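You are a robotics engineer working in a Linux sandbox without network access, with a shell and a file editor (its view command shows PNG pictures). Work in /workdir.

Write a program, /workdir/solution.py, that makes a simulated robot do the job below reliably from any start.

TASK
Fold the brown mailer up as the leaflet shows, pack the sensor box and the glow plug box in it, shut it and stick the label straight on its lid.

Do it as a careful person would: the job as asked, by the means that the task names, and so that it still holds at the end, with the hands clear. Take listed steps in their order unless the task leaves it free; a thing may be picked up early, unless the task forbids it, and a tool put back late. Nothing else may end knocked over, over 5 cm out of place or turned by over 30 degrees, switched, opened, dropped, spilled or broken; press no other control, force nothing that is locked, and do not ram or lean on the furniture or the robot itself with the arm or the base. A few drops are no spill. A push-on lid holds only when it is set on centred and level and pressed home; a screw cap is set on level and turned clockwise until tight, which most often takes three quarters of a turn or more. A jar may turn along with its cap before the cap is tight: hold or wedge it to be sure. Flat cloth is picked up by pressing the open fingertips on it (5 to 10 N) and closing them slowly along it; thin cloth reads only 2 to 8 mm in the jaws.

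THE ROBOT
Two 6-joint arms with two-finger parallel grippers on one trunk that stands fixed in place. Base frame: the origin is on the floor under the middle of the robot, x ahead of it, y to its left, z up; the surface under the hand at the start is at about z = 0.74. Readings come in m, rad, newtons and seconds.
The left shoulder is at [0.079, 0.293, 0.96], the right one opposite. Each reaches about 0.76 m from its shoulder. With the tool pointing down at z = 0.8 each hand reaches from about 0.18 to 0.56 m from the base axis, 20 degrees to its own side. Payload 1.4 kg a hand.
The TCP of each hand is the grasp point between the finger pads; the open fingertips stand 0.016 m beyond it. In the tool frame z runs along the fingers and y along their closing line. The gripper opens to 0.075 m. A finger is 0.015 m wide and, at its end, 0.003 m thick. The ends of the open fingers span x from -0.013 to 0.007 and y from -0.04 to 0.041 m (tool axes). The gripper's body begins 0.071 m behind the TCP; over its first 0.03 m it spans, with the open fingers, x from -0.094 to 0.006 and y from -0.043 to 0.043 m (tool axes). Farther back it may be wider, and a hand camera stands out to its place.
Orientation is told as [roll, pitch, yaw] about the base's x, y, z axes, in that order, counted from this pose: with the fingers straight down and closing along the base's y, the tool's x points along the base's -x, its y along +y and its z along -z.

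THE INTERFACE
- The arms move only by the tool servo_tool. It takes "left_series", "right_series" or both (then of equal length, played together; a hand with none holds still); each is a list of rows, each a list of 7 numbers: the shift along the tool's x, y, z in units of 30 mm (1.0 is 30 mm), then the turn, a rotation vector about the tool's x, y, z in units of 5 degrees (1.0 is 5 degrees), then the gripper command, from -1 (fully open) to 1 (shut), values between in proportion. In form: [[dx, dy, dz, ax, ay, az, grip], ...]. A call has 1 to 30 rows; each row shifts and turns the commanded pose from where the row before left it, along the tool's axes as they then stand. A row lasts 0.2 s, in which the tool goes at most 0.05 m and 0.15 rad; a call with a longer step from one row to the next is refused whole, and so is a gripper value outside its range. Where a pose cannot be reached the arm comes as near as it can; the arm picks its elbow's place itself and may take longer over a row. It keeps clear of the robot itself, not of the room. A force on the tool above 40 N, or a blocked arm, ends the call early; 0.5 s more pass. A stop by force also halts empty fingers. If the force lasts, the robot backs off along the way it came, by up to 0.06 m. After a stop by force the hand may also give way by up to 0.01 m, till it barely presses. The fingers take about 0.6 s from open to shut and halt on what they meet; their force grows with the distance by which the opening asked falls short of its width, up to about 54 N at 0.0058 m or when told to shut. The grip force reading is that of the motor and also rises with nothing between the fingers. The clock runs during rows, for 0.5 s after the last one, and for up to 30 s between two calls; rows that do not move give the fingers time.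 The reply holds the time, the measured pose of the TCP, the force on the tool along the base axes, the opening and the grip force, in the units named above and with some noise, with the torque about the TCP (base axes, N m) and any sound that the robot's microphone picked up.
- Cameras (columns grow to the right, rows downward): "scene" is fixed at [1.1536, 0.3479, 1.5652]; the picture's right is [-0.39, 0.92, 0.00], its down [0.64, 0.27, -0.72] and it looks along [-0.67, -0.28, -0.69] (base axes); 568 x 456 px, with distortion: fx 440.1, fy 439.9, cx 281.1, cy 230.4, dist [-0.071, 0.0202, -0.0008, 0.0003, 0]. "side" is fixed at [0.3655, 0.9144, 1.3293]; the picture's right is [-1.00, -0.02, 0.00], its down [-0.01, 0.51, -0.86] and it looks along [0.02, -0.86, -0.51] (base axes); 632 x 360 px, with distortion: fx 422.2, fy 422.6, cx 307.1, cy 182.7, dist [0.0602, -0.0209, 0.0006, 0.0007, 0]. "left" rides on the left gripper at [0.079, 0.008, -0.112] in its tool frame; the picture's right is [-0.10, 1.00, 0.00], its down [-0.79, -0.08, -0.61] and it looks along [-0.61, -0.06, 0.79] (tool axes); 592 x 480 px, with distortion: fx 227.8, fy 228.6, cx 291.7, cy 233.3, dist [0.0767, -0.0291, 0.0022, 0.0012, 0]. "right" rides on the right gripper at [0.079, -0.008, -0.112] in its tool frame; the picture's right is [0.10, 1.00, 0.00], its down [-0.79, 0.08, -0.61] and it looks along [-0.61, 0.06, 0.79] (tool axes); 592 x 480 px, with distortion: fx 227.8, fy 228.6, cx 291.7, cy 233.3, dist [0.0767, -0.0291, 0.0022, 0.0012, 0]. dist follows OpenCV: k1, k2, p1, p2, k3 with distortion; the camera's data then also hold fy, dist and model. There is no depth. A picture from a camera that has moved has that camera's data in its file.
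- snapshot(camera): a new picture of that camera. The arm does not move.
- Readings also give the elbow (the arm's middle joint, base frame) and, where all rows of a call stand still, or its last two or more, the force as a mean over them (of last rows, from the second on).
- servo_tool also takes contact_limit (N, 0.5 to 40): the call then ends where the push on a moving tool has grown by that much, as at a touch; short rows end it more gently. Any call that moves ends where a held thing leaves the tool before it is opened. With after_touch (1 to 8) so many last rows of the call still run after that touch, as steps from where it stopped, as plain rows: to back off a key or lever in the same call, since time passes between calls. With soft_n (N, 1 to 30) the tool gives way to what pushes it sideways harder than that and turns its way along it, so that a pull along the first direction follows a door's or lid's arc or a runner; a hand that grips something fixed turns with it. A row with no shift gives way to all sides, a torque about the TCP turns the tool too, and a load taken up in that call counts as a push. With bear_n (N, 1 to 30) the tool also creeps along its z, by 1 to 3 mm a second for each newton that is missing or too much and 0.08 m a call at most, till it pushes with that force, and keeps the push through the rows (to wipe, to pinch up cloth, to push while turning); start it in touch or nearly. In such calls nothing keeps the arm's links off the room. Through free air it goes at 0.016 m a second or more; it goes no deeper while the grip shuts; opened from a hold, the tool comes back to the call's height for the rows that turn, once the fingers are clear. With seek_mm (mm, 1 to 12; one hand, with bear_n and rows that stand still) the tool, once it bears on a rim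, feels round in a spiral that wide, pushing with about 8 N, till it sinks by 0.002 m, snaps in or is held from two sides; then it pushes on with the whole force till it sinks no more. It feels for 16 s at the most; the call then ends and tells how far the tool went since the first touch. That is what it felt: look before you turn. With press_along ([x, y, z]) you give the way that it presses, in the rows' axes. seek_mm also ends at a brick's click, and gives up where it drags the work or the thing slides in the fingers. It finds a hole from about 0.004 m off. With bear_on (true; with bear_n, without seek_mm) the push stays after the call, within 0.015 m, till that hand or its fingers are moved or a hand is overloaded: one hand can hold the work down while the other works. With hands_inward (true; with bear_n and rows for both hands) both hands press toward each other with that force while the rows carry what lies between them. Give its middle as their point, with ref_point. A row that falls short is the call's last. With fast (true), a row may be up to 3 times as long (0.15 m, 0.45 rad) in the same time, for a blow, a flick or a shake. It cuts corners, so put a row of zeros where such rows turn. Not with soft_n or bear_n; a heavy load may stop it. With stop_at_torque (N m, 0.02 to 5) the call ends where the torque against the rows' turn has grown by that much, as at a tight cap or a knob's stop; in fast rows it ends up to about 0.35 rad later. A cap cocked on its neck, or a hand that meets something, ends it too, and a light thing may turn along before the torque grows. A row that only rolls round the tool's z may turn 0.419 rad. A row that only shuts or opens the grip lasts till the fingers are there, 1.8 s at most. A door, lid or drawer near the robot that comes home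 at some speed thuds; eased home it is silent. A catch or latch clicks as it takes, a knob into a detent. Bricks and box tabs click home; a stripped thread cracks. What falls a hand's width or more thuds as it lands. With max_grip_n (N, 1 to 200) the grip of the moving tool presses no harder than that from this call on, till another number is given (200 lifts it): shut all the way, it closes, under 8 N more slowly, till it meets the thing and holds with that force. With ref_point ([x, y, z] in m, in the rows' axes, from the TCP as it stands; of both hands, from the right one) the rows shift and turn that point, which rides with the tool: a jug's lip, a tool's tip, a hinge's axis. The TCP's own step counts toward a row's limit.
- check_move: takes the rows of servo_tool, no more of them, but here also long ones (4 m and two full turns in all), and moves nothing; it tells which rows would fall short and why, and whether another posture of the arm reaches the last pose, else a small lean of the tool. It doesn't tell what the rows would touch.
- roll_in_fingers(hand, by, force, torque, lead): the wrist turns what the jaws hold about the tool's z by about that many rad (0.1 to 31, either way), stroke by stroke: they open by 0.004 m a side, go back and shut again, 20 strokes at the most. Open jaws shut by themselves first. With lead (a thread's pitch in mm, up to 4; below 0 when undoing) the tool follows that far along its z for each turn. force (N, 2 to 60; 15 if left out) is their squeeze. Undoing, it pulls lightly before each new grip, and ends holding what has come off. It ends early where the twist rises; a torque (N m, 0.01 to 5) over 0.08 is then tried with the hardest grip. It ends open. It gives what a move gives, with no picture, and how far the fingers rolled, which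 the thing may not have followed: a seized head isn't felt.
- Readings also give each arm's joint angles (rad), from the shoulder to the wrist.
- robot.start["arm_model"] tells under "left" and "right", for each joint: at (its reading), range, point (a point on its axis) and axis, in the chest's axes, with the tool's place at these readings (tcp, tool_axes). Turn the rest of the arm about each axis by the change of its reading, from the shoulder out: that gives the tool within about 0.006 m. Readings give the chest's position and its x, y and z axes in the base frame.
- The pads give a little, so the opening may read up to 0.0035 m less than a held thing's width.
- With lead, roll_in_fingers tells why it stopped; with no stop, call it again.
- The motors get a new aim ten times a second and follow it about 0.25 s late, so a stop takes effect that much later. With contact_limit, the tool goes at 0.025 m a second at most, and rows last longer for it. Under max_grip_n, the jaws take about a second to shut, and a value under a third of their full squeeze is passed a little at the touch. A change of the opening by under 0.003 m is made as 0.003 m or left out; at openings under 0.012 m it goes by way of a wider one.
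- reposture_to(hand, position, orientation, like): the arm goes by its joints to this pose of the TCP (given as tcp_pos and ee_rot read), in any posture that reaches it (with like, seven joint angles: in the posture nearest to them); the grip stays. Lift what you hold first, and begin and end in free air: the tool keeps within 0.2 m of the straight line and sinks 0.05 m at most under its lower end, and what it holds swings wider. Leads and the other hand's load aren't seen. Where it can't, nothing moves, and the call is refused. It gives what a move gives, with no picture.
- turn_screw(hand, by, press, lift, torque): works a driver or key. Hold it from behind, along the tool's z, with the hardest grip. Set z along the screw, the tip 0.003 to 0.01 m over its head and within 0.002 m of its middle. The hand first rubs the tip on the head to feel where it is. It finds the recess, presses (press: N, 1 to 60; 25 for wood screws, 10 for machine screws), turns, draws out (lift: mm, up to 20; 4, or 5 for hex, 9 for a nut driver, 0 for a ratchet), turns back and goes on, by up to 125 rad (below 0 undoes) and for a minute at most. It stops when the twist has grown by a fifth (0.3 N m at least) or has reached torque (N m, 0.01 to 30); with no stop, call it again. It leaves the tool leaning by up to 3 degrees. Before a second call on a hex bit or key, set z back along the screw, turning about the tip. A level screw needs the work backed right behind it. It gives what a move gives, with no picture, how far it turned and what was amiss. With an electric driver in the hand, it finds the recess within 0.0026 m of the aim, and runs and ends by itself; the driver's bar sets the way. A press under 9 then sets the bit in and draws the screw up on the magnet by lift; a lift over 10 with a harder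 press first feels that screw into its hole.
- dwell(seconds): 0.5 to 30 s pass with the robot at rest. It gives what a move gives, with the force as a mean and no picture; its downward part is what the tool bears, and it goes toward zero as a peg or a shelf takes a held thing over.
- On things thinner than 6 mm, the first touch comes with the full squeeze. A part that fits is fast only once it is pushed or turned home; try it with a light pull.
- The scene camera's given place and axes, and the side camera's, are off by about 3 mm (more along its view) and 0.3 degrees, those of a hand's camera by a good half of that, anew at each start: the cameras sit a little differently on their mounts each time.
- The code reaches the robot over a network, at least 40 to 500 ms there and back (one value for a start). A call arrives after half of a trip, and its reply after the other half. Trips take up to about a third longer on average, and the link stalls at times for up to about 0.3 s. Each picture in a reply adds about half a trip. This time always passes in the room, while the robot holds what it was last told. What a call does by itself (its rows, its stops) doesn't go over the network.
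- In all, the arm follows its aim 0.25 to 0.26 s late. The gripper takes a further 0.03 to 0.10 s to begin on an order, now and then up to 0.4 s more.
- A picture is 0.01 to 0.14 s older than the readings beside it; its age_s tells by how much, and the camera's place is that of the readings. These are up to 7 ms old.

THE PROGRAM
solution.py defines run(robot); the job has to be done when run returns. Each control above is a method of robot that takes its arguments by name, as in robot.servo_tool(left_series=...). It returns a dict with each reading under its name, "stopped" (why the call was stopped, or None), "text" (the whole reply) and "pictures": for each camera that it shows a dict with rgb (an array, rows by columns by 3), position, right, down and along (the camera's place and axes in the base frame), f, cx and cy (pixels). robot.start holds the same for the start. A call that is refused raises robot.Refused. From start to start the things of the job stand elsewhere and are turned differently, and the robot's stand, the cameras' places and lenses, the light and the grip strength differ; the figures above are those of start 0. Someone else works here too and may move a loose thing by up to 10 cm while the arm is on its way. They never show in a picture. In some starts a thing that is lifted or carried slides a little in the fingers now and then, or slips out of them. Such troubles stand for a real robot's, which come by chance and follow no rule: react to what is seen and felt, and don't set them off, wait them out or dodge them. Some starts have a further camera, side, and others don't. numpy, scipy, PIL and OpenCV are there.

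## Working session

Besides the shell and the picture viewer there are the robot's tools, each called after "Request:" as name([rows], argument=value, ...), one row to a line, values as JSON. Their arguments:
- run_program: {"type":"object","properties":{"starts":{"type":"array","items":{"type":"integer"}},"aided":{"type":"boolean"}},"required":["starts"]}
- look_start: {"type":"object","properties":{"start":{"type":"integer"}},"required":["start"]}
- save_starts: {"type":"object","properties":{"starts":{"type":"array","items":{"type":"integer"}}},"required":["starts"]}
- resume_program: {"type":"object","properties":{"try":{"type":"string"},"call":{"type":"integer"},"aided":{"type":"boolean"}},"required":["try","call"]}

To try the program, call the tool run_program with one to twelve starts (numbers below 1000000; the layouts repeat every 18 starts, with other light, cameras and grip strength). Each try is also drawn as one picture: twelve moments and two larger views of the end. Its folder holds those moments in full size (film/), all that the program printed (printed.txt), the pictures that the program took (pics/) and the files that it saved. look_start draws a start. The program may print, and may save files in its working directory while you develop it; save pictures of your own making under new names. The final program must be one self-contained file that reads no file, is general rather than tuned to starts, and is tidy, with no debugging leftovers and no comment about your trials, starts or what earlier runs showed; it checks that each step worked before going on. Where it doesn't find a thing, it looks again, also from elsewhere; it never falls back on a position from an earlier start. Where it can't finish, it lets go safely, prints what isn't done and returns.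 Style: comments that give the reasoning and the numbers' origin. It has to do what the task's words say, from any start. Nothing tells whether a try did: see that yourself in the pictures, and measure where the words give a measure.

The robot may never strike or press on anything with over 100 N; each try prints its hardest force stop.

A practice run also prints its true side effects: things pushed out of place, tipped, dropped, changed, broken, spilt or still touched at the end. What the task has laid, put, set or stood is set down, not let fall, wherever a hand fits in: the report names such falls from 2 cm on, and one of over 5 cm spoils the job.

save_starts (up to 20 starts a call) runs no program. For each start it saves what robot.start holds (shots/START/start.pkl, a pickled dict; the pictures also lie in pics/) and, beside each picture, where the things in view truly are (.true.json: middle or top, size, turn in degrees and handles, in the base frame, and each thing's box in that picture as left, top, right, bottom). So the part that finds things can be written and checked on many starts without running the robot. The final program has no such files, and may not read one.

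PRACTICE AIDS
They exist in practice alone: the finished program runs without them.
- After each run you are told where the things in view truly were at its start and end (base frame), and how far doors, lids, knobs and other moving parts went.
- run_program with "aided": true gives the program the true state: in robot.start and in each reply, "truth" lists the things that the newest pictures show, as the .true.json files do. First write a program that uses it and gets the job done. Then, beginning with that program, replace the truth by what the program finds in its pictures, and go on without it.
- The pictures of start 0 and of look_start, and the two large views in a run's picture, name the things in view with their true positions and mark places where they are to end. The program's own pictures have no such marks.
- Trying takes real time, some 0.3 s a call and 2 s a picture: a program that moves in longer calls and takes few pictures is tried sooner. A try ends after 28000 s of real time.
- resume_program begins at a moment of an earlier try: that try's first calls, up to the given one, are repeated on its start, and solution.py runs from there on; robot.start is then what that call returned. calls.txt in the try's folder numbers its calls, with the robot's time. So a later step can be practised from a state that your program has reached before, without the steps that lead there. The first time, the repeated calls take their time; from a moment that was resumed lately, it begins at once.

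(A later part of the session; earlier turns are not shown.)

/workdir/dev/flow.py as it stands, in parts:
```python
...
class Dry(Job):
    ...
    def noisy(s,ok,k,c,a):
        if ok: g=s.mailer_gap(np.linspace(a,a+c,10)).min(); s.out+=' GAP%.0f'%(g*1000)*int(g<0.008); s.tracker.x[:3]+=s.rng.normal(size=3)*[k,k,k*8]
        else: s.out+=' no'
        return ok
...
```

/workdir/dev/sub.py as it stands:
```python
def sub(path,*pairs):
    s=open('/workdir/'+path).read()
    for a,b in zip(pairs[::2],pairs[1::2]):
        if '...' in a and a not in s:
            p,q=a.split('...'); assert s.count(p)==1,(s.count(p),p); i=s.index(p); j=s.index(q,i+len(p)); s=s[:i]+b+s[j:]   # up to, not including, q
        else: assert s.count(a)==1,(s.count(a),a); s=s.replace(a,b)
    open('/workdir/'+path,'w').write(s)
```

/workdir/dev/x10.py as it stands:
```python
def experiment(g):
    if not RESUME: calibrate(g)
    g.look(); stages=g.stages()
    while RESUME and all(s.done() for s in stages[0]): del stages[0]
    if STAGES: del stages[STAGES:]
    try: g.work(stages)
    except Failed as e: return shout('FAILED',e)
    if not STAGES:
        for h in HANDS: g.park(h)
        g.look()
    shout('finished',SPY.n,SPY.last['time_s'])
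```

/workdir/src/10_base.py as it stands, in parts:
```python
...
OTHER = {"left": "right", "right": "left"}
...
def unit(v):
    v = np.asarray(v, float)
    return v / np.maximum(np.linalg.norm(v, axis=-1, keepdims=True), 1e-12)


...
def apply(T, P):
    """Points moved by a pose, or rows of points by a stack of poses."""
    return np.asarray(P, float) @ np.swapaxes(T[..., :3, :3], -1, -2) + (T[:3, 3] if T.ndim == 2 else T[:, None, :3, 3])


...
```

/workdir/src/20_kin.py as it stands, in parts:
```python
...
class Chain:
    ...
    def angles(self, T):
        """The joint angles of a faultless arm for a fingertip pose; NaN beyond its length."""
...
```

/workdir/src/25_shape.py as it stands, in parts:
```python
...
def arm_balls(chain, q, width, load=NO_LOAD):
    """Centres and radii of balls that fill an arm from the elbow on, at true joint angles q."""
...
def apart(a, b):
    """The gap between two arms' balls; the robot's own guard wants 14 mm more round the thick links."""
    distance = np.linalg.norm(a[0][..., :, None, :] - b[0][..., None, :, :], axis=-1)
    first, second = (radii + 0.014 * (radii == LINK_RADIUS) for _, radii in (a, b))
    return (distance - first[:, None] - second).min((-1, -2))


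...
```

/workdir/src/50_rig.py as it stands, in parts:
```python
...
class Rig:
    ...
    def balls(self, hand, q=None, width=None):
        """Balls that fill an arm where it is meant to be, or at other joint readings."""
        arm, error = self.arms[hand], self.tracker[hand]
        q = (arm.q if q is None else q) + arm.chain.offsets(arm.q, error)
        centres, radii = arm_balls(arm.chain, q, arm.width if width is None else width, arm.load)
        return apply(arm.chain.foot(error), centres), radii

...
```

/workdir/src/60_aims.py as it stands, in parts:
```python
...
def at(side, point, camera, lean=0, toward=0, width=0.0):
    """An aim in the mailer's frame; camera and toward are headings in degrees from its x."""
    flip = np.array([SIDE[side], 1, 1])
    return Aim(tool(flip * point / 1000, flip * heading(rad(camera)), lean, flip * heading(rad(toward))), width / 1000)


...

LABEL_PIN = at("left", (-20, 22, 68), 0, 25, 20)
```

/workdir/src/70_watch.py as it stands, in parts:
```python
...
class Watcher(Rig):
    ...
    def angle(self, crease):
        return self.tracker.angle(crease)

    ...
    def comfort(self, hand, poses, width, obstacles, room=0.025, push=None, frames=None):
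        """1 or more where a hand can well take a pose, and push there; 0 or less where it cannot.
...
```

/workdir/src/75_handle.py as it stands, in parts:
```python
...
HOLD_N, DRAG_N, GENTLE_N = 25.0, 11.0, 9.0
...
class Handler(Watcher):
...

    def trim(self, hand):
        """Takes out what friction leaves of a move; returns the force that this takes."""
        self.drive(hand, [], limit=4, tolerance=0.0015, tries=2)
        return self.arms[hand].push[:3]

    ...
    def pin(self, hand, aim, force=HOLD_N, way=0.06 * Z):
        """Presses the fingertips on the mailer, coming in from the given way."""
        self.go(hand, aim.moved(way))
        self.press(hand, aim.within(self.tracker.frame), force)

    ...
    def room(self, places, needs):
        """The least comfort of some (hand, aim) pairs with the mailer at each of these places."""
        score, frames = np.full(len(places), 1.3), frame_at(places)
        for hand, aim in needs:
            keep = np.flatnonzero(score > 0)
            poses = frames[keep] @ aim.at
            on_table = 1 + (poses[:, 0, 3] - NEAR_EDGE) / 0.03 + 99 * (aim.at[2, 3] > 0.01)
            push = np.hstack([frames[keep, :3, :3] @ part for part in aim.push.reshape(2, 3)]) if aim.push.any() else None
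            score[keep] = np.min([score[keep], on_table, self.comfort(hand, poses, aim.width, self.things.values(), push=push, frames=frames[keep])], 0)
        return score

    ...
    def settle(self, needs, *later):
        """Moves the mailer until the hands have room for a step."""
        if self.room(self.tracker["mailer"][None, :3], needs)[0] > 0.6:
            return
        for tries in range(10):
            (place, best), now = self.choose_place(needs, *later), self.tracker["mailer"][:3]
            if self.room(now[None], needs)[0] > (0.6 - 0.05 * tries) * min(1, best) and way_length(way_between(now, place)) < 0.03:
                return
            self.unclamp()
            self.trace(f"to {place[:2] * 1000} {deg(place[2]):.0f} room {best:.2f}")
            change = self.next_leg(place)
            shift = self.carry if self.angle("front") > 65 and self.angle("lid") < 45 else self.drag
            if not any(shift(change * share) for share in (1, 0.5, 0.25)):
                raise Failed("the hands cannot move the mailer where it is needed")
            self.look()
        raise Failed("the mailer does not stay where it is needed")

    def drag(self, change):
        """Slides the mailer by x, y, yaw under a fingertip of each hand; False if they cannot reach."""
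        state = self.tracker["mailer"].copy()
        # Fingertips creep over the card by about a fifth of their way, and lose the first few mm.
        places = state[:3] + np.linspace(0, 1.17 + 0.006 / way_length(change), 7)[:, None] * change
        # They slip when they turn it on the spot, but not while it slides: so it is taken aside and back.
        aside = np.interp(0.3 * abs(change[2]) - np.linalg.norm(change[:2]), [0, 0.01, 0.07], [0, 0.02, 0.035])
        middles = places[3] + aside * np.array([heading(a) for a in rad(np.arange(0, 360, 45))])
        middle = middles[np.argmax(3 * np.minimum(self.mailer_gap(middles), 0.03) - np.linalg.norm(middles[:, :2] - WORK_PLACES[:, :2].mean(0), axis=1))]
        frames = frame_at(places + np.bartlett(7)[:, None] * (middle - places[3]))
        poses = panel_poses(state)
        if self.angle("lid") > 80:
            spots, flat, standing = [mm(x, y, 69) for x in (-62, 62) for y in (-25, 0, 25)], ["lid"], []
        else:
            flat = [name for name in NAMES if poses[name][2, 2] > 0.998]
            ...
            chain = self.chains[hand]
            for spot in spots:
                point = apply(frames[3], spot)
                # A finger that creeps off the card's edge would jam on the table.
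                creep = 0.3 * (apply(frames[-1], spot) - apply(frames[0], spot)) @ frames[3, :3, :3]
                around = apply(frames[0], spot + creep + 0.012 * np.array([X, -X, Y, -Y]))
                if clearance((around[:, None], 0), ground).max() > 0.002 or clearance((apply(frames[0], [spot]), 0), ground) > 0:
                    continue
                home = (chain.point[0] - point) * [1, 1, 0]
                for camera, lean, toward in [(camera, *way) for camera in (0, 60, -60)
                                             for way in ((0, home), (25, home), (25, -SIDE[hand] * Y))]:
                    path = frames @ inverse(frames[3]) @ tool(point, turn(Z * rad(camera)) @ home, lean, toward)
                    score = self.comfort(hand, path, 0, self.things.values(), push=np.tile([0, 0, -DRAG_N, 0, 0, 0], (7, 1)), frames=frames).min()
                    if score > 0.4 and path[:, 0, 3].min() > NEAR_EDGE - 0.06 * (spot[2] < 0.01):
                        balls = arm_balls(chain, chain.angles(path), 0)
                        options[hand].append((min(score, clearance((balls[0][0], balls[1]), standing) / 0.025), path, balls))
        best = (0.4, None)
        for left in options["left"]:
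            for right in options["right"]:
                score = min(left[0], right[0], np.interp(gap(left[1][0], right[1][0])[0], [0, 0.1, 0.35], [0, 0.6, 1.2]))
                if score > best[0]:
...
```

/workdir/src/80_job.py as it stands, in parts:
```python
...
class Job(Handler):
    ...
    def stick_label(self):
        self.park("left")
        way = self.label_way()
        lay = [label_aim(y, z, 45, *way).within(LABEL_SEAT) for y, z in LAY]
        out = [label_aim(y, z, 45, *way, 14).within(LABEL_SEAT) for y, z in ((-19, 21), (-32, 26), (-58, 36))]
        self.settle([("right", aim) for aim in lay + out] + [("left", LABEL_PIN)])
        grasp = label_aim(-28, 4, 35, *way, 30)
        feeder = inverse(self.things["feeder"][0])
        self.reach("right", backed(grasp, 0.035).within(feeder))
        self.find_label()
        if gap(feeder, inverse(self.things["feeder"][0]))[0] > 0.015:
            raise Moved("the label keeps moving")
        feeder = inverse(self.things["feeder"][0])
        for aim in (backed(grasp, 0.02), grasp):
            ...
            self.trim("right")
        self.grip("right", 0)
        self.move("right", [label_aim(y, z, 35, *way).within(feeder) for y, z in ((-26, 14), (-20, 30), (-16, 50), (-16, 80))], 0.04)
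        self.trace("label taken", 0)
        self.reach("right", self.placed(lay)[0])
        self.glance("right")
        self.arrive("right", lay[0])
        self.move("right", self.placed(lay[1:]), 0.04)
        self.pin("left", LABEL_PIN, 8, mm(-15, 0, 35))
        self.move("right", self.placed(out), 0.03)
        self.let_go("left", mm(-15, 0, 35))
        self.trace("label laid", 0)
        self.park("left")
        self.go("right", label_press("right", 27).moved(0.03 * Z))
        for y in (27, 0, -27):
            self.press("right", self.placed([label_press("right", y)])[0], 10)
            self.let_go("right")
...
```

```bash
cd /workdir && sed -n 249,252p src/75_handle.py; grep -h "^11 \|^4 \|^14 " tmp/o1.txt tmp/o2.txt | cut -c1-900; cat dev/flow.py; cat src/20_kin.py
```

```text
        self.move_both({hand: [Aim(shifted(path[0], 0.008 * Z)), Aim(path[0], force=-DRAG_N * Z)] for hand, path in paths.items()}, 0.08)
        # The table's friction, about 0.4 of the push, is made up for ahead of time.
        self.move_both({hand: [Aim(B, force=DRAG_N * (0.4 * unit((B - A)[:3, 3]) - Z)) for A, B in zip(path, path[1:])]
                        for hand, path in paths.items()}, 0.08)
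4 23 calls 39s cpu 4  |lffe 375 40 -10 r1.30 FAIL lifting the front flap's edge: Failed('the arm would touch the robot') attempt:295 settle:196 <genexpr>:196 drag:36 drag:251 move_both:196 play:170 check_room:161
11 467 calls 825s cpu 35 {('feeder', 'right', 'folding the right '): -13, ('feeder', 'right', 'folding the left w'): -13} |lffe 425 40 -25 r1.30 GAP-1 |lffe 425 40 -25 r1.30 GAP-4 |lffe 425 40 -25 r1.30 GAP-4 |lrife 500 20 -70 r1.30 |frbe 425 160 -100 r1.12 |pgpb 412 100 -45 r1.30 |bt 400 120 -85 r0.98 |frw 400 -40 -90 r1.01 FAIL sticking the label on: Failed('the arm would touch the robot') attempt:302 stick_label:229 pin:55 press:59 move:193 move_both:196 play:170 check_room:161
14 94 calls 177s cpu 16  |lffe 400 40 -5 r1.22 |lffe 400 40 -5 r1.22 |rbw 400 40 -5 r1.08 |rfw 400 120 -40 r0.94 no no no FAIL raising the front wall: Failed('the hands cannot move the mailer where it is needed') attempt:295 settle:197
"""Whole flow with an ideal robot and ideal outcomes: tests reach, room and routes only."""
import sys; sys.path.insert(0,'/workdir/dev')
from reach import *
EASEL=pickle.load(open('/workdir/tmp/easel.pkl','rb')) if os.path.exists('/workdir/tmp/easel.pkl') else {}
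class Ideal:
    Refused=RuntimeError
    def __init__(s,st): s.start=pickle.load(open(f'/workdir/shots/{st}/start.pkl','rb')); s.n=0; s.t=0; s.hit={}
    def servo_tool(s,**k):
        g=s.g; r={'stopped':None,'heard':'click'*int(abs(g.arms['left'].push[2]+16)*abs(g.arms['right'].push[2]+16)<1e-6)}; s.n+=1; s.t+=k.get('seconds',0)+0.75+0.2*max([len(v) for n,v in k.items() if 'series' in n]+[0])
        for h,a in g.arms.items():
            r[h+'_joint angles']=list(np.insert(a.q+a.bend(),2,0)); r[h+'_gripper_width']=max(a.width,g.boxw if h=='left' else 0); r[h+'_finger_force']=0
            for n in('feeder','easel'):
                c=clearance(g.balls(h),[g.things[n]])
                if c<0.008 and 'label' not in g.now: s.hit[n,h,g.now[:18]]=round(c*1000)
        return r
    dwell=servo_tool
class Dry(Job):
    boxw=0; now=''; verbose=False
    def look(s): pass
    def withdraw(s): raise KeyError()
    def glance(s,h): pass
    def find_label(s): pass
    def find_box(s,n):
        if n not in s.things: T=s.goal('left'); s.box(n,[*T[:2,3],0]); s.boxw=0
    def box(s,n,p): s.things[n]=block(frame_at(p),BOXES[n]*[-.5,-.5,0],BOXES[n]*[.5,.5,1])
    def take(s,n): s.boxw=BOXES[n][1]; return super().take(n)
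    def draw_near(s,n): y=place_of(inverse(s.things[n][0]))[2]; super().draw_near(n); s.box(n,[*s.goal('left')[:2,3],y]); s.out+=' draw'
    def trace(s,l,*a):
        if l.startswith('=='): s.now=l[3:]
        if l.startswith('to '): s.out+=' |'+''.join(w[0] for w in s.now.split() if w!='the')+l[2:].replace('. ',' ').replace('.]','').replace('[','').replace('  ',' ').replace('room ','r').replace('r1.00','')
        if l.startswith('taken') and l[-2:]!=' 0': s.out+=' '+l
    def noisy(s,ok,k,c,a):
        if ok: g=s.mailer_gap(np.linspace(a,a+c,10)).min(); s.out+=' GAP%.0f'%(g*1000)*int(g<0.008); s.tracker.x[:3]+=s.rng.normal(size=3)*[k,k,k*8]
        else: s.out+=' no'
        return ok
    def drag(s,c): a=s.tracker.x[:3].copy(); return s.noisy(super().drag(c),0.005,c,a)
    def carry(s,c): a=s.tracker.x[:3].copy(); return s.noisy(super().carry(c),0.003,c,a)
    def attempt(s,step,later):
        super().attempt(step,later); w=step.what; E=lambda **k:[s.tracker.expect(n.replace('_',' '),a,1) for n,a in k.items()]; side=w.split()[2]
        if 'lifting' in w: E(**{w[12:-12]:17})
        if 'the back wall' in w: E(back=82,lid=-1)
        if 'the front wall' in w: E(front=87)
        if 'folding' in w: E(**{w[12:]:90})
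        if 'rolling' in w: s.latched.add(side); E(back=88,**{f'{side} {n}':90 for n in('outer','top','inner')})
        if 'packing' in w: s.packed[w[12:]]=[0,0,0]; s.boxw=0
        if 'making' in w: s.packed['glow plug box'][1]=-0.03
        if 'bending' in w: E(tuck=50)
        if 'shutting' in w: E(lid=91,tuck=88)
        if 'sticking' in w: s.labelled=True; s.out+=' '+str(s.label_way())
for st in map(int,sys.argv[1:]):
    r=Ideal(st); g=r.g=Dry(r); T=truth_of(st); P=lambda t:[*t['centre'][:2],rad(t['yaw'])]; g.tracker.x[:3]=P(T['brown mailer']); g.out=''; g.rng=np.random.default_rng(st); t0=time.time()
    for n in BOXES: g.box(n,P(T[n]))
    g.things['feeder']=feeder_of(st); g.things['easel']=EASEL.get(st) or block(frame_at([{8:0.62,9:0.66,11:0.68}.get(st,max(0.7,g.tracker.x[0]+0.3)),0,0])@pose(R=turn(Y*rad(36))),[0,-.21,0],[.01,.21,.33])
    try: g.work(g.stages())
    except Exception as e: e=e.__context__ or e; g.out+=' FAIL '+g.now+': '+repr(e)+' '+' '.join(f'{f.name}:{f.lineno}' for f in traceback.extract_tb(e.__traceback__)[2:])
    print(st,'%d calls %.0fs cpu %.0f'%(r.n,r.t,time.time()-t0),r.hit or '',' '.join(g.out.replace('.5 ',' ').replace(']','').split()))


# ------------------------------------------------------------------ kinematics

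JOINTS = [0, 1, 3, 4, 5, 6]        # the third of the seven listed joints is fixed
TIP = pose([0, 0, 0.016])          # fingertips in the tool frame; all hand poses below are of this point
LINK_KG = np.array([0, 1.2, 0.8, 0.4, 0.35, 0.8])   # rough masses, only to give the sag its shape

# What separates an arm's readings from where it truly is, with the spread expected of each term:
# joint zero errors, tilt and shift of the arm's foot, sag of joints 2 to 5 per N m of gravity
# load, and the seat of the hand camera (turn, shift).
ARM_SPREAD = np.r_[[0.012, 0.025, 0.03, 0.045, 0.03, 0.03], [0.02, 0.02, 0.001], [0.005] * 3,
                   [0.001, 0.003, 0.015, 0.015], [0.004] * 3, [0.0018] * 3]
NO_ERROR = np.zeros(len(ARM_SPREAD))


class Chain:
    """One arm as a chain of six turning joints, from robot.start["arm_model"].

    Joint angles and poses may come in stacks, so that many can be judged at once.
    """

    def __init__(self, model, chest):
        self.at = np.array(model["at"])[JOINTS]
        self.range = np.array(model["range"])[JOINTS]
        self.point = np.array(model["point"])[JOINTS] + chest
        self.axis = unit(np.array(model["axis"])[JOINTS])
        self.skew = np.cross(np.eye(3), self.axis[:, None])
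        axes = Rotation.from_matrix(np.array(model["tool_axes"]).T).as_matrix()
        self.tool = pose(np.array(model["tcp"]) + chest, axes) @ TIP
        self.rest_load = self.load(self.at)
        # With the upper arm upright and all else level and ahead, the links' lengths can be read off.
        T, points, _ = self.links(rad([0, 0, 90, 0, 90, 0]))
        self.mirror = np.array([1, np.sign(self.axis[0, 2]), 1])
        self.shoulder, self.upper, self.fore = points[1] - points[0], points[2] - points[1], points[3] - points[2]
        self.wrist = points[4, 0] - points[3, 0]
        self.hub = apply(inverse(T), points[3] + self.wrist * X)     # where the last two axes cross

    def links(self, q):
        """Fingertip pose, and a point and the direction of each joint's axis."""
        a = (q - self.at)[..., None, None]
        steps = np.zeros(q.shape + (4, 4))
        steps[..., :3, :3] = np.eye(3) + np.sin(a) * self.skew + (1 - np.cos(a)) * (self.skew @ self.skew)
        steps[..., :3, 3] = self.point - (steps[..., :3, :3] @ self.point[..., None])[..., 0]
        steps[..., 3, 3] = 1
        for i in range(1, 6):
            steps[..., i, :, :] = steps[..., i - 1, :, :] @ steps[..., i, :, :]
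        R = steps[..., :3, :3]
        points = (R @ self.point[..., None])[..., 0] + steps[..., :3, 3]
        return steps[..., 5, :, :] @ self.tool, points, (R @ self.axis[..., None])[..., 0]

    def load(self, q):
        """Gravity's torque on each joint."""
        T, points, axes = self.links(q)
        centres = np.vstack([points[1:], apply(T, [-0.044, 0, -0.135])])
        moment = np.cumsum((LINK_KG[:, None] * centres)[::-1], 0)[::-1]
        lever = moment - np.cumsum(LINK_KG[::-1])[::-1, None] * points
        return 9.8 * (axes[:, 1] * lever[:, 0] - axes[:, 0] * lever[:, 1])

    def offsets(self, q, error):
        sag = np.r_[0, error[12:16], 0] * (self.load(q) - self.rest_load)
        return error[:6] + sag

    def foot(self, error):
        return shifted(about(self.point[0], error[6:9]), error[9:12])

    def tip(self, q, error=None):
        """Fingertip pose at joint readings q: as read, or the true one if the errors are given."""
        if error is None:
            return self.links(q)[0]
        return self.foot(error) @ self.links(q + self.offsets(q, error))[0]

    def jacobian(self, q):
        T, points, axes = self.links(q)
        return np.swapaxes(np.concatenate([np.cross(axes, T[..., None, :3, 3] - points), axes], -1), -1, -2)

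    def angles(self, T):
        """The joint angles of a faultless arm for a fingertip pose; NaN beyond its length."""
        hub = (T[..., :3, :3] @ self.hub + T[..., :3, 3] - self.point[0]) * self.mirror
        x, z = T[..., :3, 0] * self.mirror, T[..., :3, 2] * self.mirror
        out = unit(hub * [1, 1, 0])
        pitch = wrap(np.arctan2(-z[..., 2], (z * out).sum(-1)) - np.pi / 2) + np.pi / 2
        r = (hub * out).sum(-1) - self.shoulder[0] - self.wrist * np.cos(pitch)
        h = hub[..., 2] - self.shoulder[2] + self.wrist * np.sin(pitch)
        a, b, c = np.linalg.norm(self.upper), np.linalg.norm(self.fore), np.hypot(r, h)
        cosine = (a * a + c * c - b * b) / (2 * a * c)
        lift = np.arctan2(r, h) - np.arccos(np.where(np.abs(cosine) < 0.995, cosine, np.nan))
        fore = np.arctan2(a * np.cos(lift) - h, r - a * np.sin(lift)) + np.arctan2(self.fore[2], self.fore[0])
        x0 = -out * np.sin(pitch)[..., None] - Z * np.cos(pitch)[..., None]
        return np.stack([np.arctan2(hub[..., 1], hub[..., 0]), lift, fore - lift + np.pi / 2, pitch - fore,
                         np.arccos((z * np.cross(Z, out)).sum(-1)),
                         np.arctan2((np.cross(x0, x) * z).sum(-1), (x0 * x).sum(-1))], -1)

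    def solve(self, T, error):
        """The joint readings at which the fingertips truly have this pose."""
        q = self.angles(inverse(self.foot(error)) @ T)
        return q - self.offsets(q - error[:6], error)

    def margin(self, q):
        """Radians left to the nearest joint end; negative for what cannot be reached."""
        return np.nan_to_num(np.minimum(q - self.range[:, 0], self.range[:, 1] - q).min(-1), nan=-1.0)
```

```bash
cd /workdir && cat > tmp/e.py <<'EOF'
import sys; sys.path.insert(0,'/workdir/dev')
from sub import sub
sub('src/75_handle.py',
"""            shift = self.carry if self.angle("front") > 65 and self.angle("lid") < 45 else self.drag
            if not any(shift(change * share) for share in (1, 0.5, 0.25)):
""","""            shifts = [self.carry] if self.angle("front") > 65 and self.angle("lid") < 45 else [self.drag, partial(self.drag, detour=0)]
            if not any(shift(change * share) for share in (1, 0.5, 0.25) for shift in shifts):
""",
"    def drag(self, change):","    def drag(self, change, detour=1):",
"aside = np.interp(0.3 * abs(change[2])","aside = detour * np.interp(0.3 * abs(change[2])",
"""                home = (chain.point[0] - point) * [1, 1, 0]
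""","""                home = (chain.point[0] - point) * [1, 1, 0]
                push = np.c_[DRAG_N * (0.4 * unit(np.gradient(apply(frames, [spot])[:, 0], axis=0)) - Z), np.zeros((7, 3))]
""",
"push=np.tile([0, 0, -DRAG_N, 0, 0, 0], (7, 1)), frames","push=push, frames",
"""    def trim(self, hand):""",'''    def roomiest(self, hand, aims):
        """The first of some aims in the mailer's frame that leaves room to the other arm, or else the best."""
        chain, poses = self.chains[hand], self.tracker.frame @ np.array([aim.at for aim in aims])
        between_arms = apart(arm_balls(chain, np.nan_to_num(chain.angles(poses)), 0), self.balls(OTHER[hand]))
        return aims[np.argmax(np.minimum(self.comfort(hand, poses, 0, self.things.values()), between_arms / 0.02).clip(max=1))]

    def trim(self, hand):''')
sub('src/60_aims.py','LABEL_PIN = at("left", (-20, 22, 68), 0, 25, 20)',
'LABEL_PINS = [at("left", (-20, 22, 68), camera, lean, toward) for lean in (25, 38, 50) for toward in (20, 50) for camera in (0, 40, -40)]')
sub('src/80_job.py','[("left", LABEL_PIN)]','[("left", LABEL_PINS[0])]','self.pin("left", LABEL_PIN, 8','self.pin("left", self.roomiest("left", LABEL_PINS), 8')
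sub('dev/flow.py',"def drag(s,c): a=s.tracker.x[:3].copy(); return s.noisy(super().drag(c),","def drag(s,c,detour=1): a=s.tracker.x[:3].copy(); return s.noisy(super().drag(c,detour),")
EOF
python3 tmp/e.py; (python3 dev/flow.py 4 14 > tmp/o1.txt 2>&1 & python3 dev/flow.py 11 7 > tmp/o2.txt 2>&1; wait); cat tmp/o1.txt tmp/o2.txt | cut -c1-500
```

```text
4 512 calls 888s cpu 37  |lffe 375 40 -10 r1.30 |rbw 375 40 -10 r1.25 |lrife 500 20 -70 r1.30 |flbe 475 20 -70 r1.30 |frbe 425 140 -100 r1.16 |pgpb 412 100 -45 r1.30 |bt 400 120 -85 r0.98 |frw 350 60 -90 r0.94 |slo 362 60 -60 r1.30 (30, -1)
14 521 calls 923s cpu 45 {('feeder', 'right', 'folding the right '): 6} |lffe 400 40 -5 r1.22 |lffe 400 40 -5 r1.22 |rbw 400 40 -5 r1.08 |rfw 400 120 -40 r0.94 no no no no no |rfw 400 120 -40 r0.94 |llife 487 60 -70 r1.29 |frfe 500 160 -110 r1.30 |rrw 412 200 -105 r0.62 |pgpb 437 160 -35 r1.30 |pgpb 437 160 -35 r1.30 |bt 350 200 -85 r1.19 |frw 350 0 -95 r0.94 (0, 1)
11 483 calls 851s cpu 34 {('feeder', 'right', 'folding the right '): -13, ('feeder', 'right', 'folding the left w'): -13} |lffe 425 40 -25 r1.30 GAP-1 |lffe 425 40 -25 r1.30 GAP-4 |lffe 425 40 -25 r1.30 GAP-4 |lrife 500 20 -70 r1.30 |frbe 425 160 -100 r1.12 |pgpb 412 100 -45 r1.30 |bt 400 120 -85 r0.98 |frw 400 -40 -90 r1.01 (-30, 1)
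7 508 calls 901s cpu 42  |lffe 412 60 0 r1.22 |lffe 412 60 0 r1.22 |lffe 412 60 0 r1.22 |rbw 375 60 -35 r0.77 |lrife 350 140 -45 r1.30 |llife 475 100 -70 r1.14 |frfe 500 200 -110 r1.30 |rrw 437 160 -110 r0.84 |pgpb 412 100 -45 r1.30 |bt 350 180 -95 r0.87 |flw 362 -20 -90 r1.09 (0, 1)
```

```bash
cd /workdir && python3 dev/build.py dev/x10.py && wc solution.py
```

```text
resume []
  2049  12522 105821 solution.py
```

Request:
run_program(starts=[7,2], aided=true)

```text
start 7: the program ran to its end; ended at 1337 s after 1071 calls; force stops 0; side effects: none; picture: runs/060_start7/film.png
truly, at the start (base frame, m): brown mailer middle [0.376, 0.196, 0.741], turned -132.0 degrees; sensor box middle [0.447, 0.45, 0.75], turned -117.0 degrees; brown mailer inside top [0.379, 0.193, 0.743], turned -132.0 degrees; glow plug box middle [0.27, 0.425, 0.749], turned -67.0 degrees; label middle [0.455, -0.189, 0.815], turned -115.0 degrees; brown mailer right inner wall middle [0.243, 0.046, 0.741], turned to 0.0 degrees (shut 90.0, open 0.0); brown mailer right wall top middle [0.267, 0.073, 0.741], turned to 0.0 degrees (shut 90.0, open 0.0); brown mailer right outer wall middle [0.292, 0.101, 0.741], turned to -0.0 degrees (shut 90.0, open 0.0); brown mailer right back ear middle [0.365, 0.053, 0.741], turned to 0.0 degrees (shut 90.0, open 0.0); brown mailer left front ear middle [0.388, 0.338, 0.741], turned to -0.0 degrees (shut 90.0, open 0.0); brown mailer front wall middle [0.311, 0.254, 0.741], turned to 0.0 degrees (shut 90.0, open 0.0); brown mailer right front ear middle [0.236, 0.168, 0.741], turned to -0.0 degrees (shut 90.0, open 0.0); brown mailer right lid wing middle [0.434, 0.0, 0.741], turned to 0.0 degrees (shut 90.0, open 0.0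); brown mailer left outer wall middle [0.461, 0.29, 0.741], turned to -0.0 degrees (shut 90.0, open 0.0); brown mailer back wall middle [0.442, 0.137, 0.741], turned to -0.0 degrees (shut 90.0, open 0.0); brown mailer left wall top middle [0.485, 0.318, 0.741], turned to 0.0 degrees (shut 90.0, open 0.0)
truly, at the end (base frame, m): brown mailer middle [0.371, 0.059, 0.741], turned -104.0 degrees; label middle [0.368, 0.035, 0.808], turned -105.0 degrees; brown mailer left wall top middle [0.393, 0.146, 0.809], turned to 82.0 degrees (shut 90.0, open 0.0); brown mailer left outer wall middle [0.394, 0.15, 0.775], turned to 89.6 degrees (shut 90.0, open 0.0); brown mailer left inner wall middle [0.392, 0.143, 0.777], turned to 97.4 degrees (shut 90.0, open 0.0); brown mailer left lid wing middle [0.392, 0.135, 0.782], turned to 97.7 degrees (shut 90.0, open 0.0); label feeder middle [0.493, -0.207, 0.777], turned -115.0 degrees; brown mailer front wall middle [0.318, 0.072, 0.775], turned to 89.3 degrees (shut 90.0, open 0.0); brown mailer lid middle [0.371, 0.059, 0.806], turned to 91.5 degrees (shut 90.0, open 0.0); brown mailer tuck flap middle [0.321, 0.072, 0.774], turned to 88.1 degrees (shut 90.0, open 0.0); brown mailer right wall top middle [0.349, -0.029, 0.809], turned to 84.3 degrees (shut 90.0, open 0.0); brown mailer right outer wall middle [0.348, -0.032, 0.775], turned to 89.6 degrees (shut 90.0, open 0.0); brown mailer back wall middle [0.423, 0.046, 0.775], turned to 91.1 degrees (shut 90.0, open 0.0); brown mailer right inner wall middle [0.35, -0.025, 0.776], turned to 95.0 degrees (shut 90.0, open 0.0); brown mailer right lid wing middle [0.353, -0.019, 0.782], turned to 95.7 degrees (shut 90.0, open 0.0)
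truly, parts that move: brown mailer right inner wall turns from 90 (shut) to 0 (open) degrees: 0 at the start, 0 to 98.2 on the way, 95 at the end; brown mailer right wall top turns from 90 (shut) to 0 (open) degrees: 0 at the start, -0.3 to 98.6 on the way, 84.3 at the end; brown mailer right outer wall turns from 90 (shut) to 0 (open) degrees: -0 at the start, -0.1 to 90.4 on the way, 89.6 at the end; brown mailer right back ear turns from 90 (shut) to 0 (open) degrees: 0 at the start, -7.9 to 138 on the way, 89.5 at the end; brown mailer left front ear turns from 90 (shut) to 0 (open) degrees: -0 at the start, -22.1 to 145.1 on the way, 89.5 at the end; brown mailer front wall turns from 90 (shut) to 0 (open) degrees: 0 at the start, 0 to 144.5 on the way, 89.3 at the end; brown mailer right front ear turns from 90 (shut) to 0 (open) degrees: -0 at the start, -22.1 to 147.2 on the way, 89.5 at the end; brown mailer right lid wing turns from 90 (shut) to 0 (open) degrees: 0 at the start, -7.5 to 160.8 on the way, 95.7 at the end
finished 1071 1335.9

start 2: the program ran to its end; ended at 1151 s after 896 calls; force stops 0; side effects: none; picture: runs/060_start2/film.png
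truly, at the start (base frame, m): brown mailer middle [0.432, -0.097, 0.741], turned -69.0 degrees; sensor box middle [0.385, 0.259, 0.75], turned -134.0 degrees; brown mailer inside top [0.436, -0.096, 0.743], turned -69.0 degrees; glow plug box middle [0.503, 0.13, 0.749], turned -135.0 degrees; label middle [0.332, -0.433, 0.815], turned -103.0 degrees; brown mailer left inner wall middle [0.362, 0.09, 0.741], turned to 0.0 degrees (shut 90.0, open 0.0); brown mailer left wall top middle [0.375, 0.056, 0.741], turned to 0.0 degrees (shut 90.0, open 0.0); brown mailer left outer wall middle [0.388, 0.022, 0.741], turned to -0.0 degrees (shut 90.0, open 0.0); brown mailer left front ear middle [0.312, -0.021, 0.741], turned to -0.0 degrees (shut 90.0, open 0.0); brown mailer left back ear middle [0.473, 0.04, 0.741], turned to 0.0 degrees (shut 90.0, open 0.0); brown mailer front wall middle [0.351, -0.128, 0.741], turned to 0.0 degrees (shut 90.0, open 0.0); brown mailer right front ear middle [0.392, -0.234, 0.741], turned to -0.0 degrees (shut 90.0, open 0.0); brown mailer left lid wing middle [0.557, 0.064, 0.741], turned to 0.0 degrees (shut 90.0, open 0.0); brown mailer right outer wall middle [0.477, -0.216, 0.741], turned to -0.0 degrees (shut 90.0, open 0.0); brown mailer back wall middle [0.514, -0.066, 0.741], turned to -0.0 degrees (shut 90.0, open 0.0); brown mailer right wall top middle [0.49, -0.251, 0.741], turned to 0.0 degrees (shut 90.0, open 0.0)
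truly, at the end (base frame, m): label middle [0.384, -0.002, 0.808], turned -57.0 degrees; label feeder middle [0.374, -0.443, 0.777], turned -103.0 degrees; brown mailer left wall top middle [0.32, 0.089, 0.809], turned to 80.6 degrees (shut 90.0, open 0.0); brown mailer left outer wall middle [0.318, 0.092, 0.775], turned to 89.7 degrees (shut 90.0, open 0.0); brown mailer left inner wall middle [0.322, 0.086, 0.777], turned to 98.7 degrees (shut 90.0, open 0.0); brown mailer left lid wing middle [0.327, 0.081, 0.782], turned to 95.1 degrees (shut 90.0, open 0.0); brown mailer right front ear middle [0.394, -0.078, 0.774], turned to 89.5 degrees (shut 90.0, open 0.0); brown mailer right wall top middle [0.42, -0.061, 0.809], turned to 81.8 degrees (shut 90.0, open 0.0); brown mailer right outer wall middle [0.422, -0.064, 0.775], turned to 89.6 degrees (shut 90.0, open 0.0); brown mailer right inner wall middle [0.418, -0.058, 0.777], turned to 97.5 degrees (shut 90.0, open 0.0); brown mailer right lid wing middle [0.415, -0.051, 0.782], turned to 96.5 degrees (shut 90.0, open 0.0); brown mailer lid middle [0.37, 0.014, 0.806], turned to 91.4 degrees (shut 90.0, open 0.0); brown mailer back wall middle [0.414, 0.044, 0.775], turned to 91.1 degrees (shut 90.0, open 0.0); brown mailer front wall middle [0.325, -0.016, 0.775], turned to 89.3 degrees (shut 90.0, open 0.0); brown mailer tuck flap middle [0.327, -0.014, 0.774], turned to 88.2 degrees (shut 90.0, open 0.0)
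truly, parts that move: brown mailer left inner wall turns from 90 (shut) to 0 (open) degrees: 0 at the start, 0 to 110.3 on the way, 98.7 at the end; brown mailer left wall top turns from 90 (shut) to 0 (open) degrees: 0 at the start, -0.4 to 92.1 on the way, 80.6 at the end; brown mailer left outer wall turns from 90 (shut) to 0 (open) degrees: -0 at the start, -0 to 90.4 on the way, 89.7 at the end; brown mailer left front ear turns from 90 (shut) to 0 (open) degrees: -0 at the start, -27.9 to 144.7 on the way, 89.5 at the end; brown mailer left back ear turns from 90 (shut) to 0 (open) degrees: 0 at the start, -20.5 to 143.1 on the way, 89.5 at the end; brown mailer front wall turns from 90 (shut) to 0 (open) degrees: 0 at the start, 0 to 147 on the way, 89.3 at the end; brown mailer right front ear turns from 90 (shut) to 0 (open) degrees: -0 at the start, -27.9 to 145.8 on the way, 89.5 at the end; brown mailer left lid wing turns from 90 (shut) to 0 (open) degrees: 0 at the start, 0 to 159.9 on the way, 95.1 at the end
finished 896 1150.0
```

View /workdir/runs/060_start7/film.png

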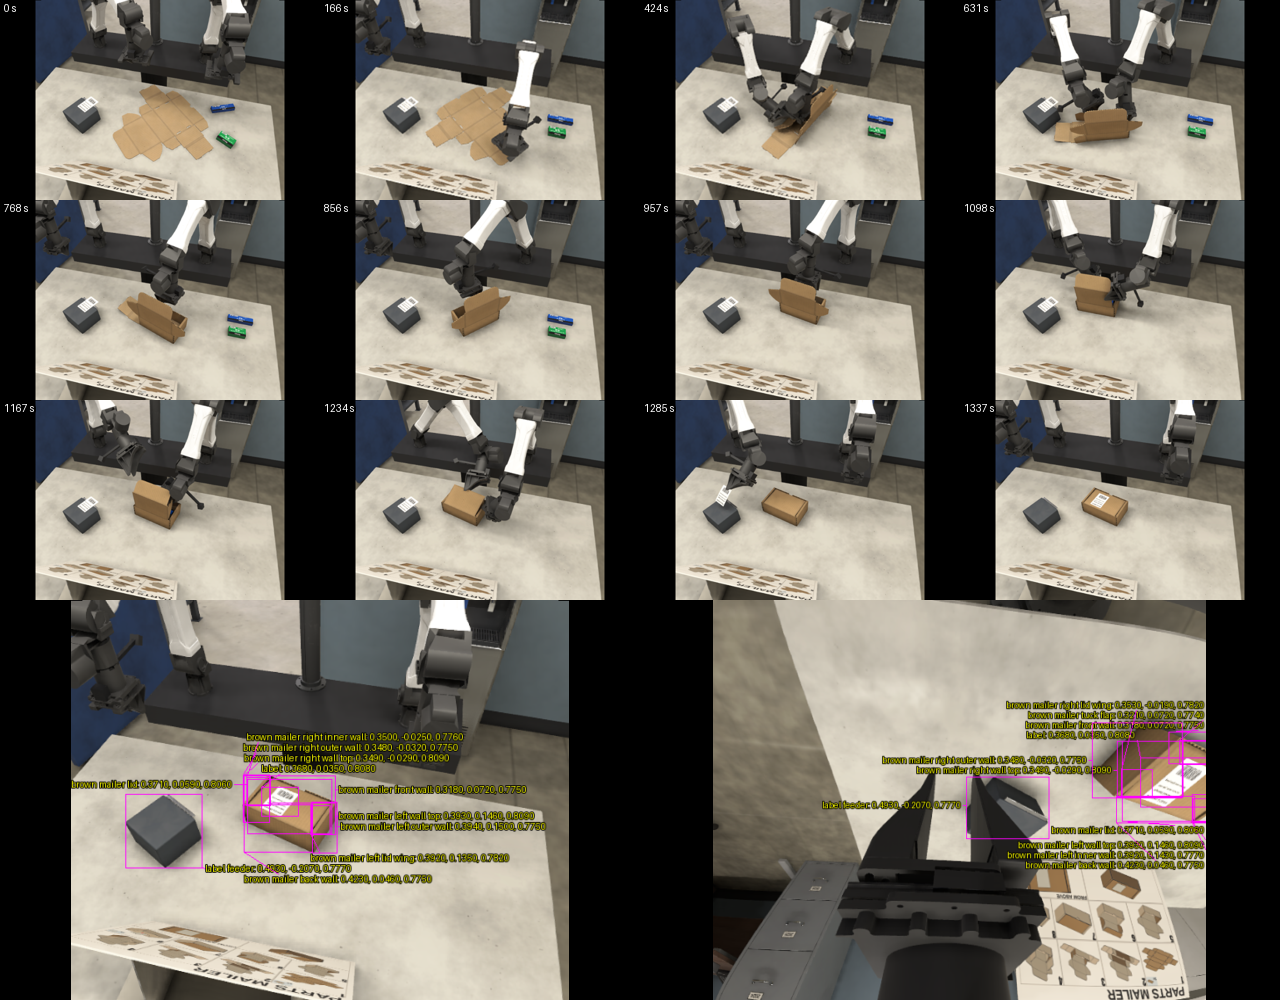

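```bash
cd /workdir; mkdir -p bak && cp -r src bak/src060; grep -v "pinched\|rocked" runs/060_start7/full.txt | cut -c1-150 | awk '{$1=$1};1' | sed 's/ w[0-9.]*\/[0-9.]*//'
```

```text
[27 t=43] cal [85.5 94. 74.2 74.2 80.4 71.9 78. 96.1 86.1 83.1 75.9 76.6] (377,195,-131) true (376,196,-132)
[31 t=43] look 0.92
== moving the glow plug box out of the way
[42 t=57] taken 1 0
[55 t=64] look 0.95
== moving the sensor box out of the way
[64 t=75] taken 1 0
[77 t=82] look 0.94
== lifting the front flap's edge
to [400. 80.] -30 room 1.30
lifting the front flap's edge: the arm would touch the robot
[86 t=98] look 0.87
== lifting the front flap's edge
to [400. 80.] -30 room 1.30
[97 t=113] look 0.83 (359,191,-80)
to [400. 80.] -30 room 1.30
[108 t=134] look 0.85 (377,93,-37)
[119 t=154] stroked l off[-2.5 -2.3 2.7] F[ 0. 5. -19.] | (380,96,-37) front=41
[125 t=157] look 0.69 front=15
== lifting the tuck flap's edge
[135 t=176] stroked l off[-0.1 0.4 0.5] F[-0. -5. -19.] | (378,88,-36) tuck=41
[141 t=178] look 0.76 tuck=16
== raising the back wall
to [387.5 60. ] -30 room 0.88
[155 t=195] look 0.79 (392,60,-29)
[202 t=266] peak l off[-2.8 1.5 10.1] F[3.5 -5.1 -7.9] r off[3.3 3.3 3. ] F[ 0. 0. -16.] | (394,59,-30) back=143 lid=-14 LBE=-19 RW=-7
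[208 t=271] look 0.63 back=84 lid=-3 tuck=18 LBE=-8
== raising the front wall
to [375. 160.] -25 room 1.30
[222 t=291] look 0.65 (386,122,-25) RBE=-8 RW=-1
to [387.5 140. ] -30 room 1.30
[233 t=302] look 0.58 (390,143,-29)
[262 t=362] peak r off[9.4 -2.2 -6.7] F[-3.5 5.8 -3.8] | (391,151,-24) front=26 back=78
[268 t=367] look 0.65 front=32 RFE=-1
== raising the front wall
[295 t=424] peak r off[0.5 5.2 10.2] F[0.1 7. -5.5] | front=144 LFE=-22 RFE=-22
[301 t=429] look 0.78 front=86 LFE=-10 RFE=-10
== lifting the right inner flap's edge
to [362.5 160. ] -45 room 1.30
[323 t=450] look 0.86 (362,162,-45)
[333 t=468] stroked r off[10.2 -5.8 3.4] F[-5. -0. -19.] | RI=42
[339 t=471] look 0.81 (361,163,-46) RI=15
== lifting the left inner flap's edge
to [475. 100.] -70 room 1.12
[360 t=497] look 0.76 (473,97,-71)
[370 t=515] stroked l off[-6. 1.3 2.6] F[ 5. -0. -19.] | (473,97,-70) LI=43
[376 t=518] look 0.73 LI=16
== folding the left front ear
[404 t=548] ear l off[0.2 2.2 1.5] F[1. -0.7 -0.3] | front=90 LFE=145
[410 t=559] look 0.66 LFE=86
== folding the left back ear
[430 t=577] ear l off[0.8 -0.1 1.5] F[1.2 0.8 -0.3] | back=75 LFE=99 LBE=143
[436 t=588] look 0.71 LFE=86 LBE=85
== rolling the left wall
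[449 t=602] righted l off[0. 1. 2.9] F[1. 2.7 -4.1] | back=93 LBE=91
[477 t=631] rolled l off[2.1 1.3 0.7] F[0.4 0.5 -4. ] | back=84 LFE=90 LBE=90 LO=90 LT=89 LI=66
[478] !! stopped in row 1 (left hand): the held thing left the tool; the commanded pose is now the measured one
[484] !! heard: click, click
[493 t=643] look 0.64 LI=98
== folding the right front ear
to [500. 200.] -110 room 1.30
[518 t=673] look 0.74 (496,198,-110) back=88
[542 t=700] ear r off[-1.1 1.2 2.2] F[-1.8 -0.7 -0.8] | LT=82 RFE=147
[548 t=711] look 0.67 RFE=87
== folding the right back ear
[568 t=730] ear r off[0.4 -2.4 -1.5] F[-2.6 1.1 -1.5] | RFE=100 RBE=138
[574 t=741] look 0.61 RFE=87 RBE=82
== rolling the right wall
to [437.5 160. ] -110 room 0.84
[599 t=768] look 0.74 (435,160,-110)
[638 t=813] rolled r off[-3.6 2.8 0.5] F[-1.9 0.2 -4.9] | RFE=90 RBE=90 RO=90 RT=99 RI=54
[646] !! heard: click, click
[655 t=826] look 0.68 RT=84 RI=95
== packing the glow plug box
to [412.5 120. ] -45 room 1.30
[680 t=856] look 0.88 (411,121,-45) back=89
[691 t=875] taken 1 0
[707 t=894] look 0.86 glow(-11,1,0) tilt 0
== making room for the second box
[719 t=904] look 0.84 (412,122,-44) lid=-4 tuck=17 glow(-10,-25,0) tilt 0
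== packing the sensor box
[730 t=921] taken 1 0
[746 t=939] look 0.87 glow(-10,-30,-3) tilt 0 sens(-12,22,-1) tilt 0
== bending the tuck
to [350. 140.] -100 room 0.93
[766 t=957] look 0.81 (346,140,-100) front=90
[786 t=981] bent | (342,142,-99) back=84 lid=-16 tuck=102
[794 t=986] look 0.67 front=90 back=89 lid=-4 tuck=50
== folding the right wing
to [350. 20.] -90 room 1.08
[820 t=1017] look 0.75 (347,17,-90) front=90
[848 t=1054] wing | (345,19,-89) front=89 tuck=46 RW=161
[854 t=1064] look 0.58 back=90 RW=96
== folding the left wing
[886 t=1098] wing | tuck=36 LW=164
[892 t=1109] look 0.63 LW=98
== bending the tuck
to [375. 120.] -105 room 0.84
[915 t=1132] look 0.78 (375,118,-105) tuck=39
[933 t=1161] bent | (374,120,-104) back=84 lid=-11 tuck=98
[941 t=1167] look 0.68 back=89 lid=-4 tuck=50
== shutting the lid
to [375. 60.] -105 room 1.30
[964 t=1192] look 0.84 (371,59,-105)
[992 t=1219] tuck 18 l off[1.1 2.2 1.1] F[ 0. 0. -20.] r off[0.6 -2.3 -1.4] F[-0.4 1.1 -2.6] | back=91 lid=13 tuck=101
[997 t=1223] tuck l off[1.1 2.2 1.1] F[ 0. 0. -20.] r off[-2. -1.4 0.8] F[-1.6 0.7 -5.3] | lid=32 tuck=115
[1006 t=1234] pinch l off[1.1 2.2 1.1] F[ 0. 0. -20.] r off[2.3 -1.1 -3.6] F[-0.3 1.7 -1.3] | (371,59,-104) lid=70 tuck=106
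[1008 t=1238] shut l off[1.1 2.2 1.1] F[ 0. 0. -20.] r off[0.5 -2.4 -6.7] F[ 0. 0. -11.] | lid=92 tuck=88
[1015 t=1270] look 0.89
== sticking the label on
[1027 t=1285] label taken |
[1042 t=1305] label laid |
[1066 t=1332] look 0.86 label [24. 2.9 68. ] -1 [0.806, 0.81]
[1071 t=1336] look 0.90 label [24. 2.9 68. ] -1 [0.806, 0.81]
finished 1071 1335.9
== ckpt end call 1071 t=1336
```

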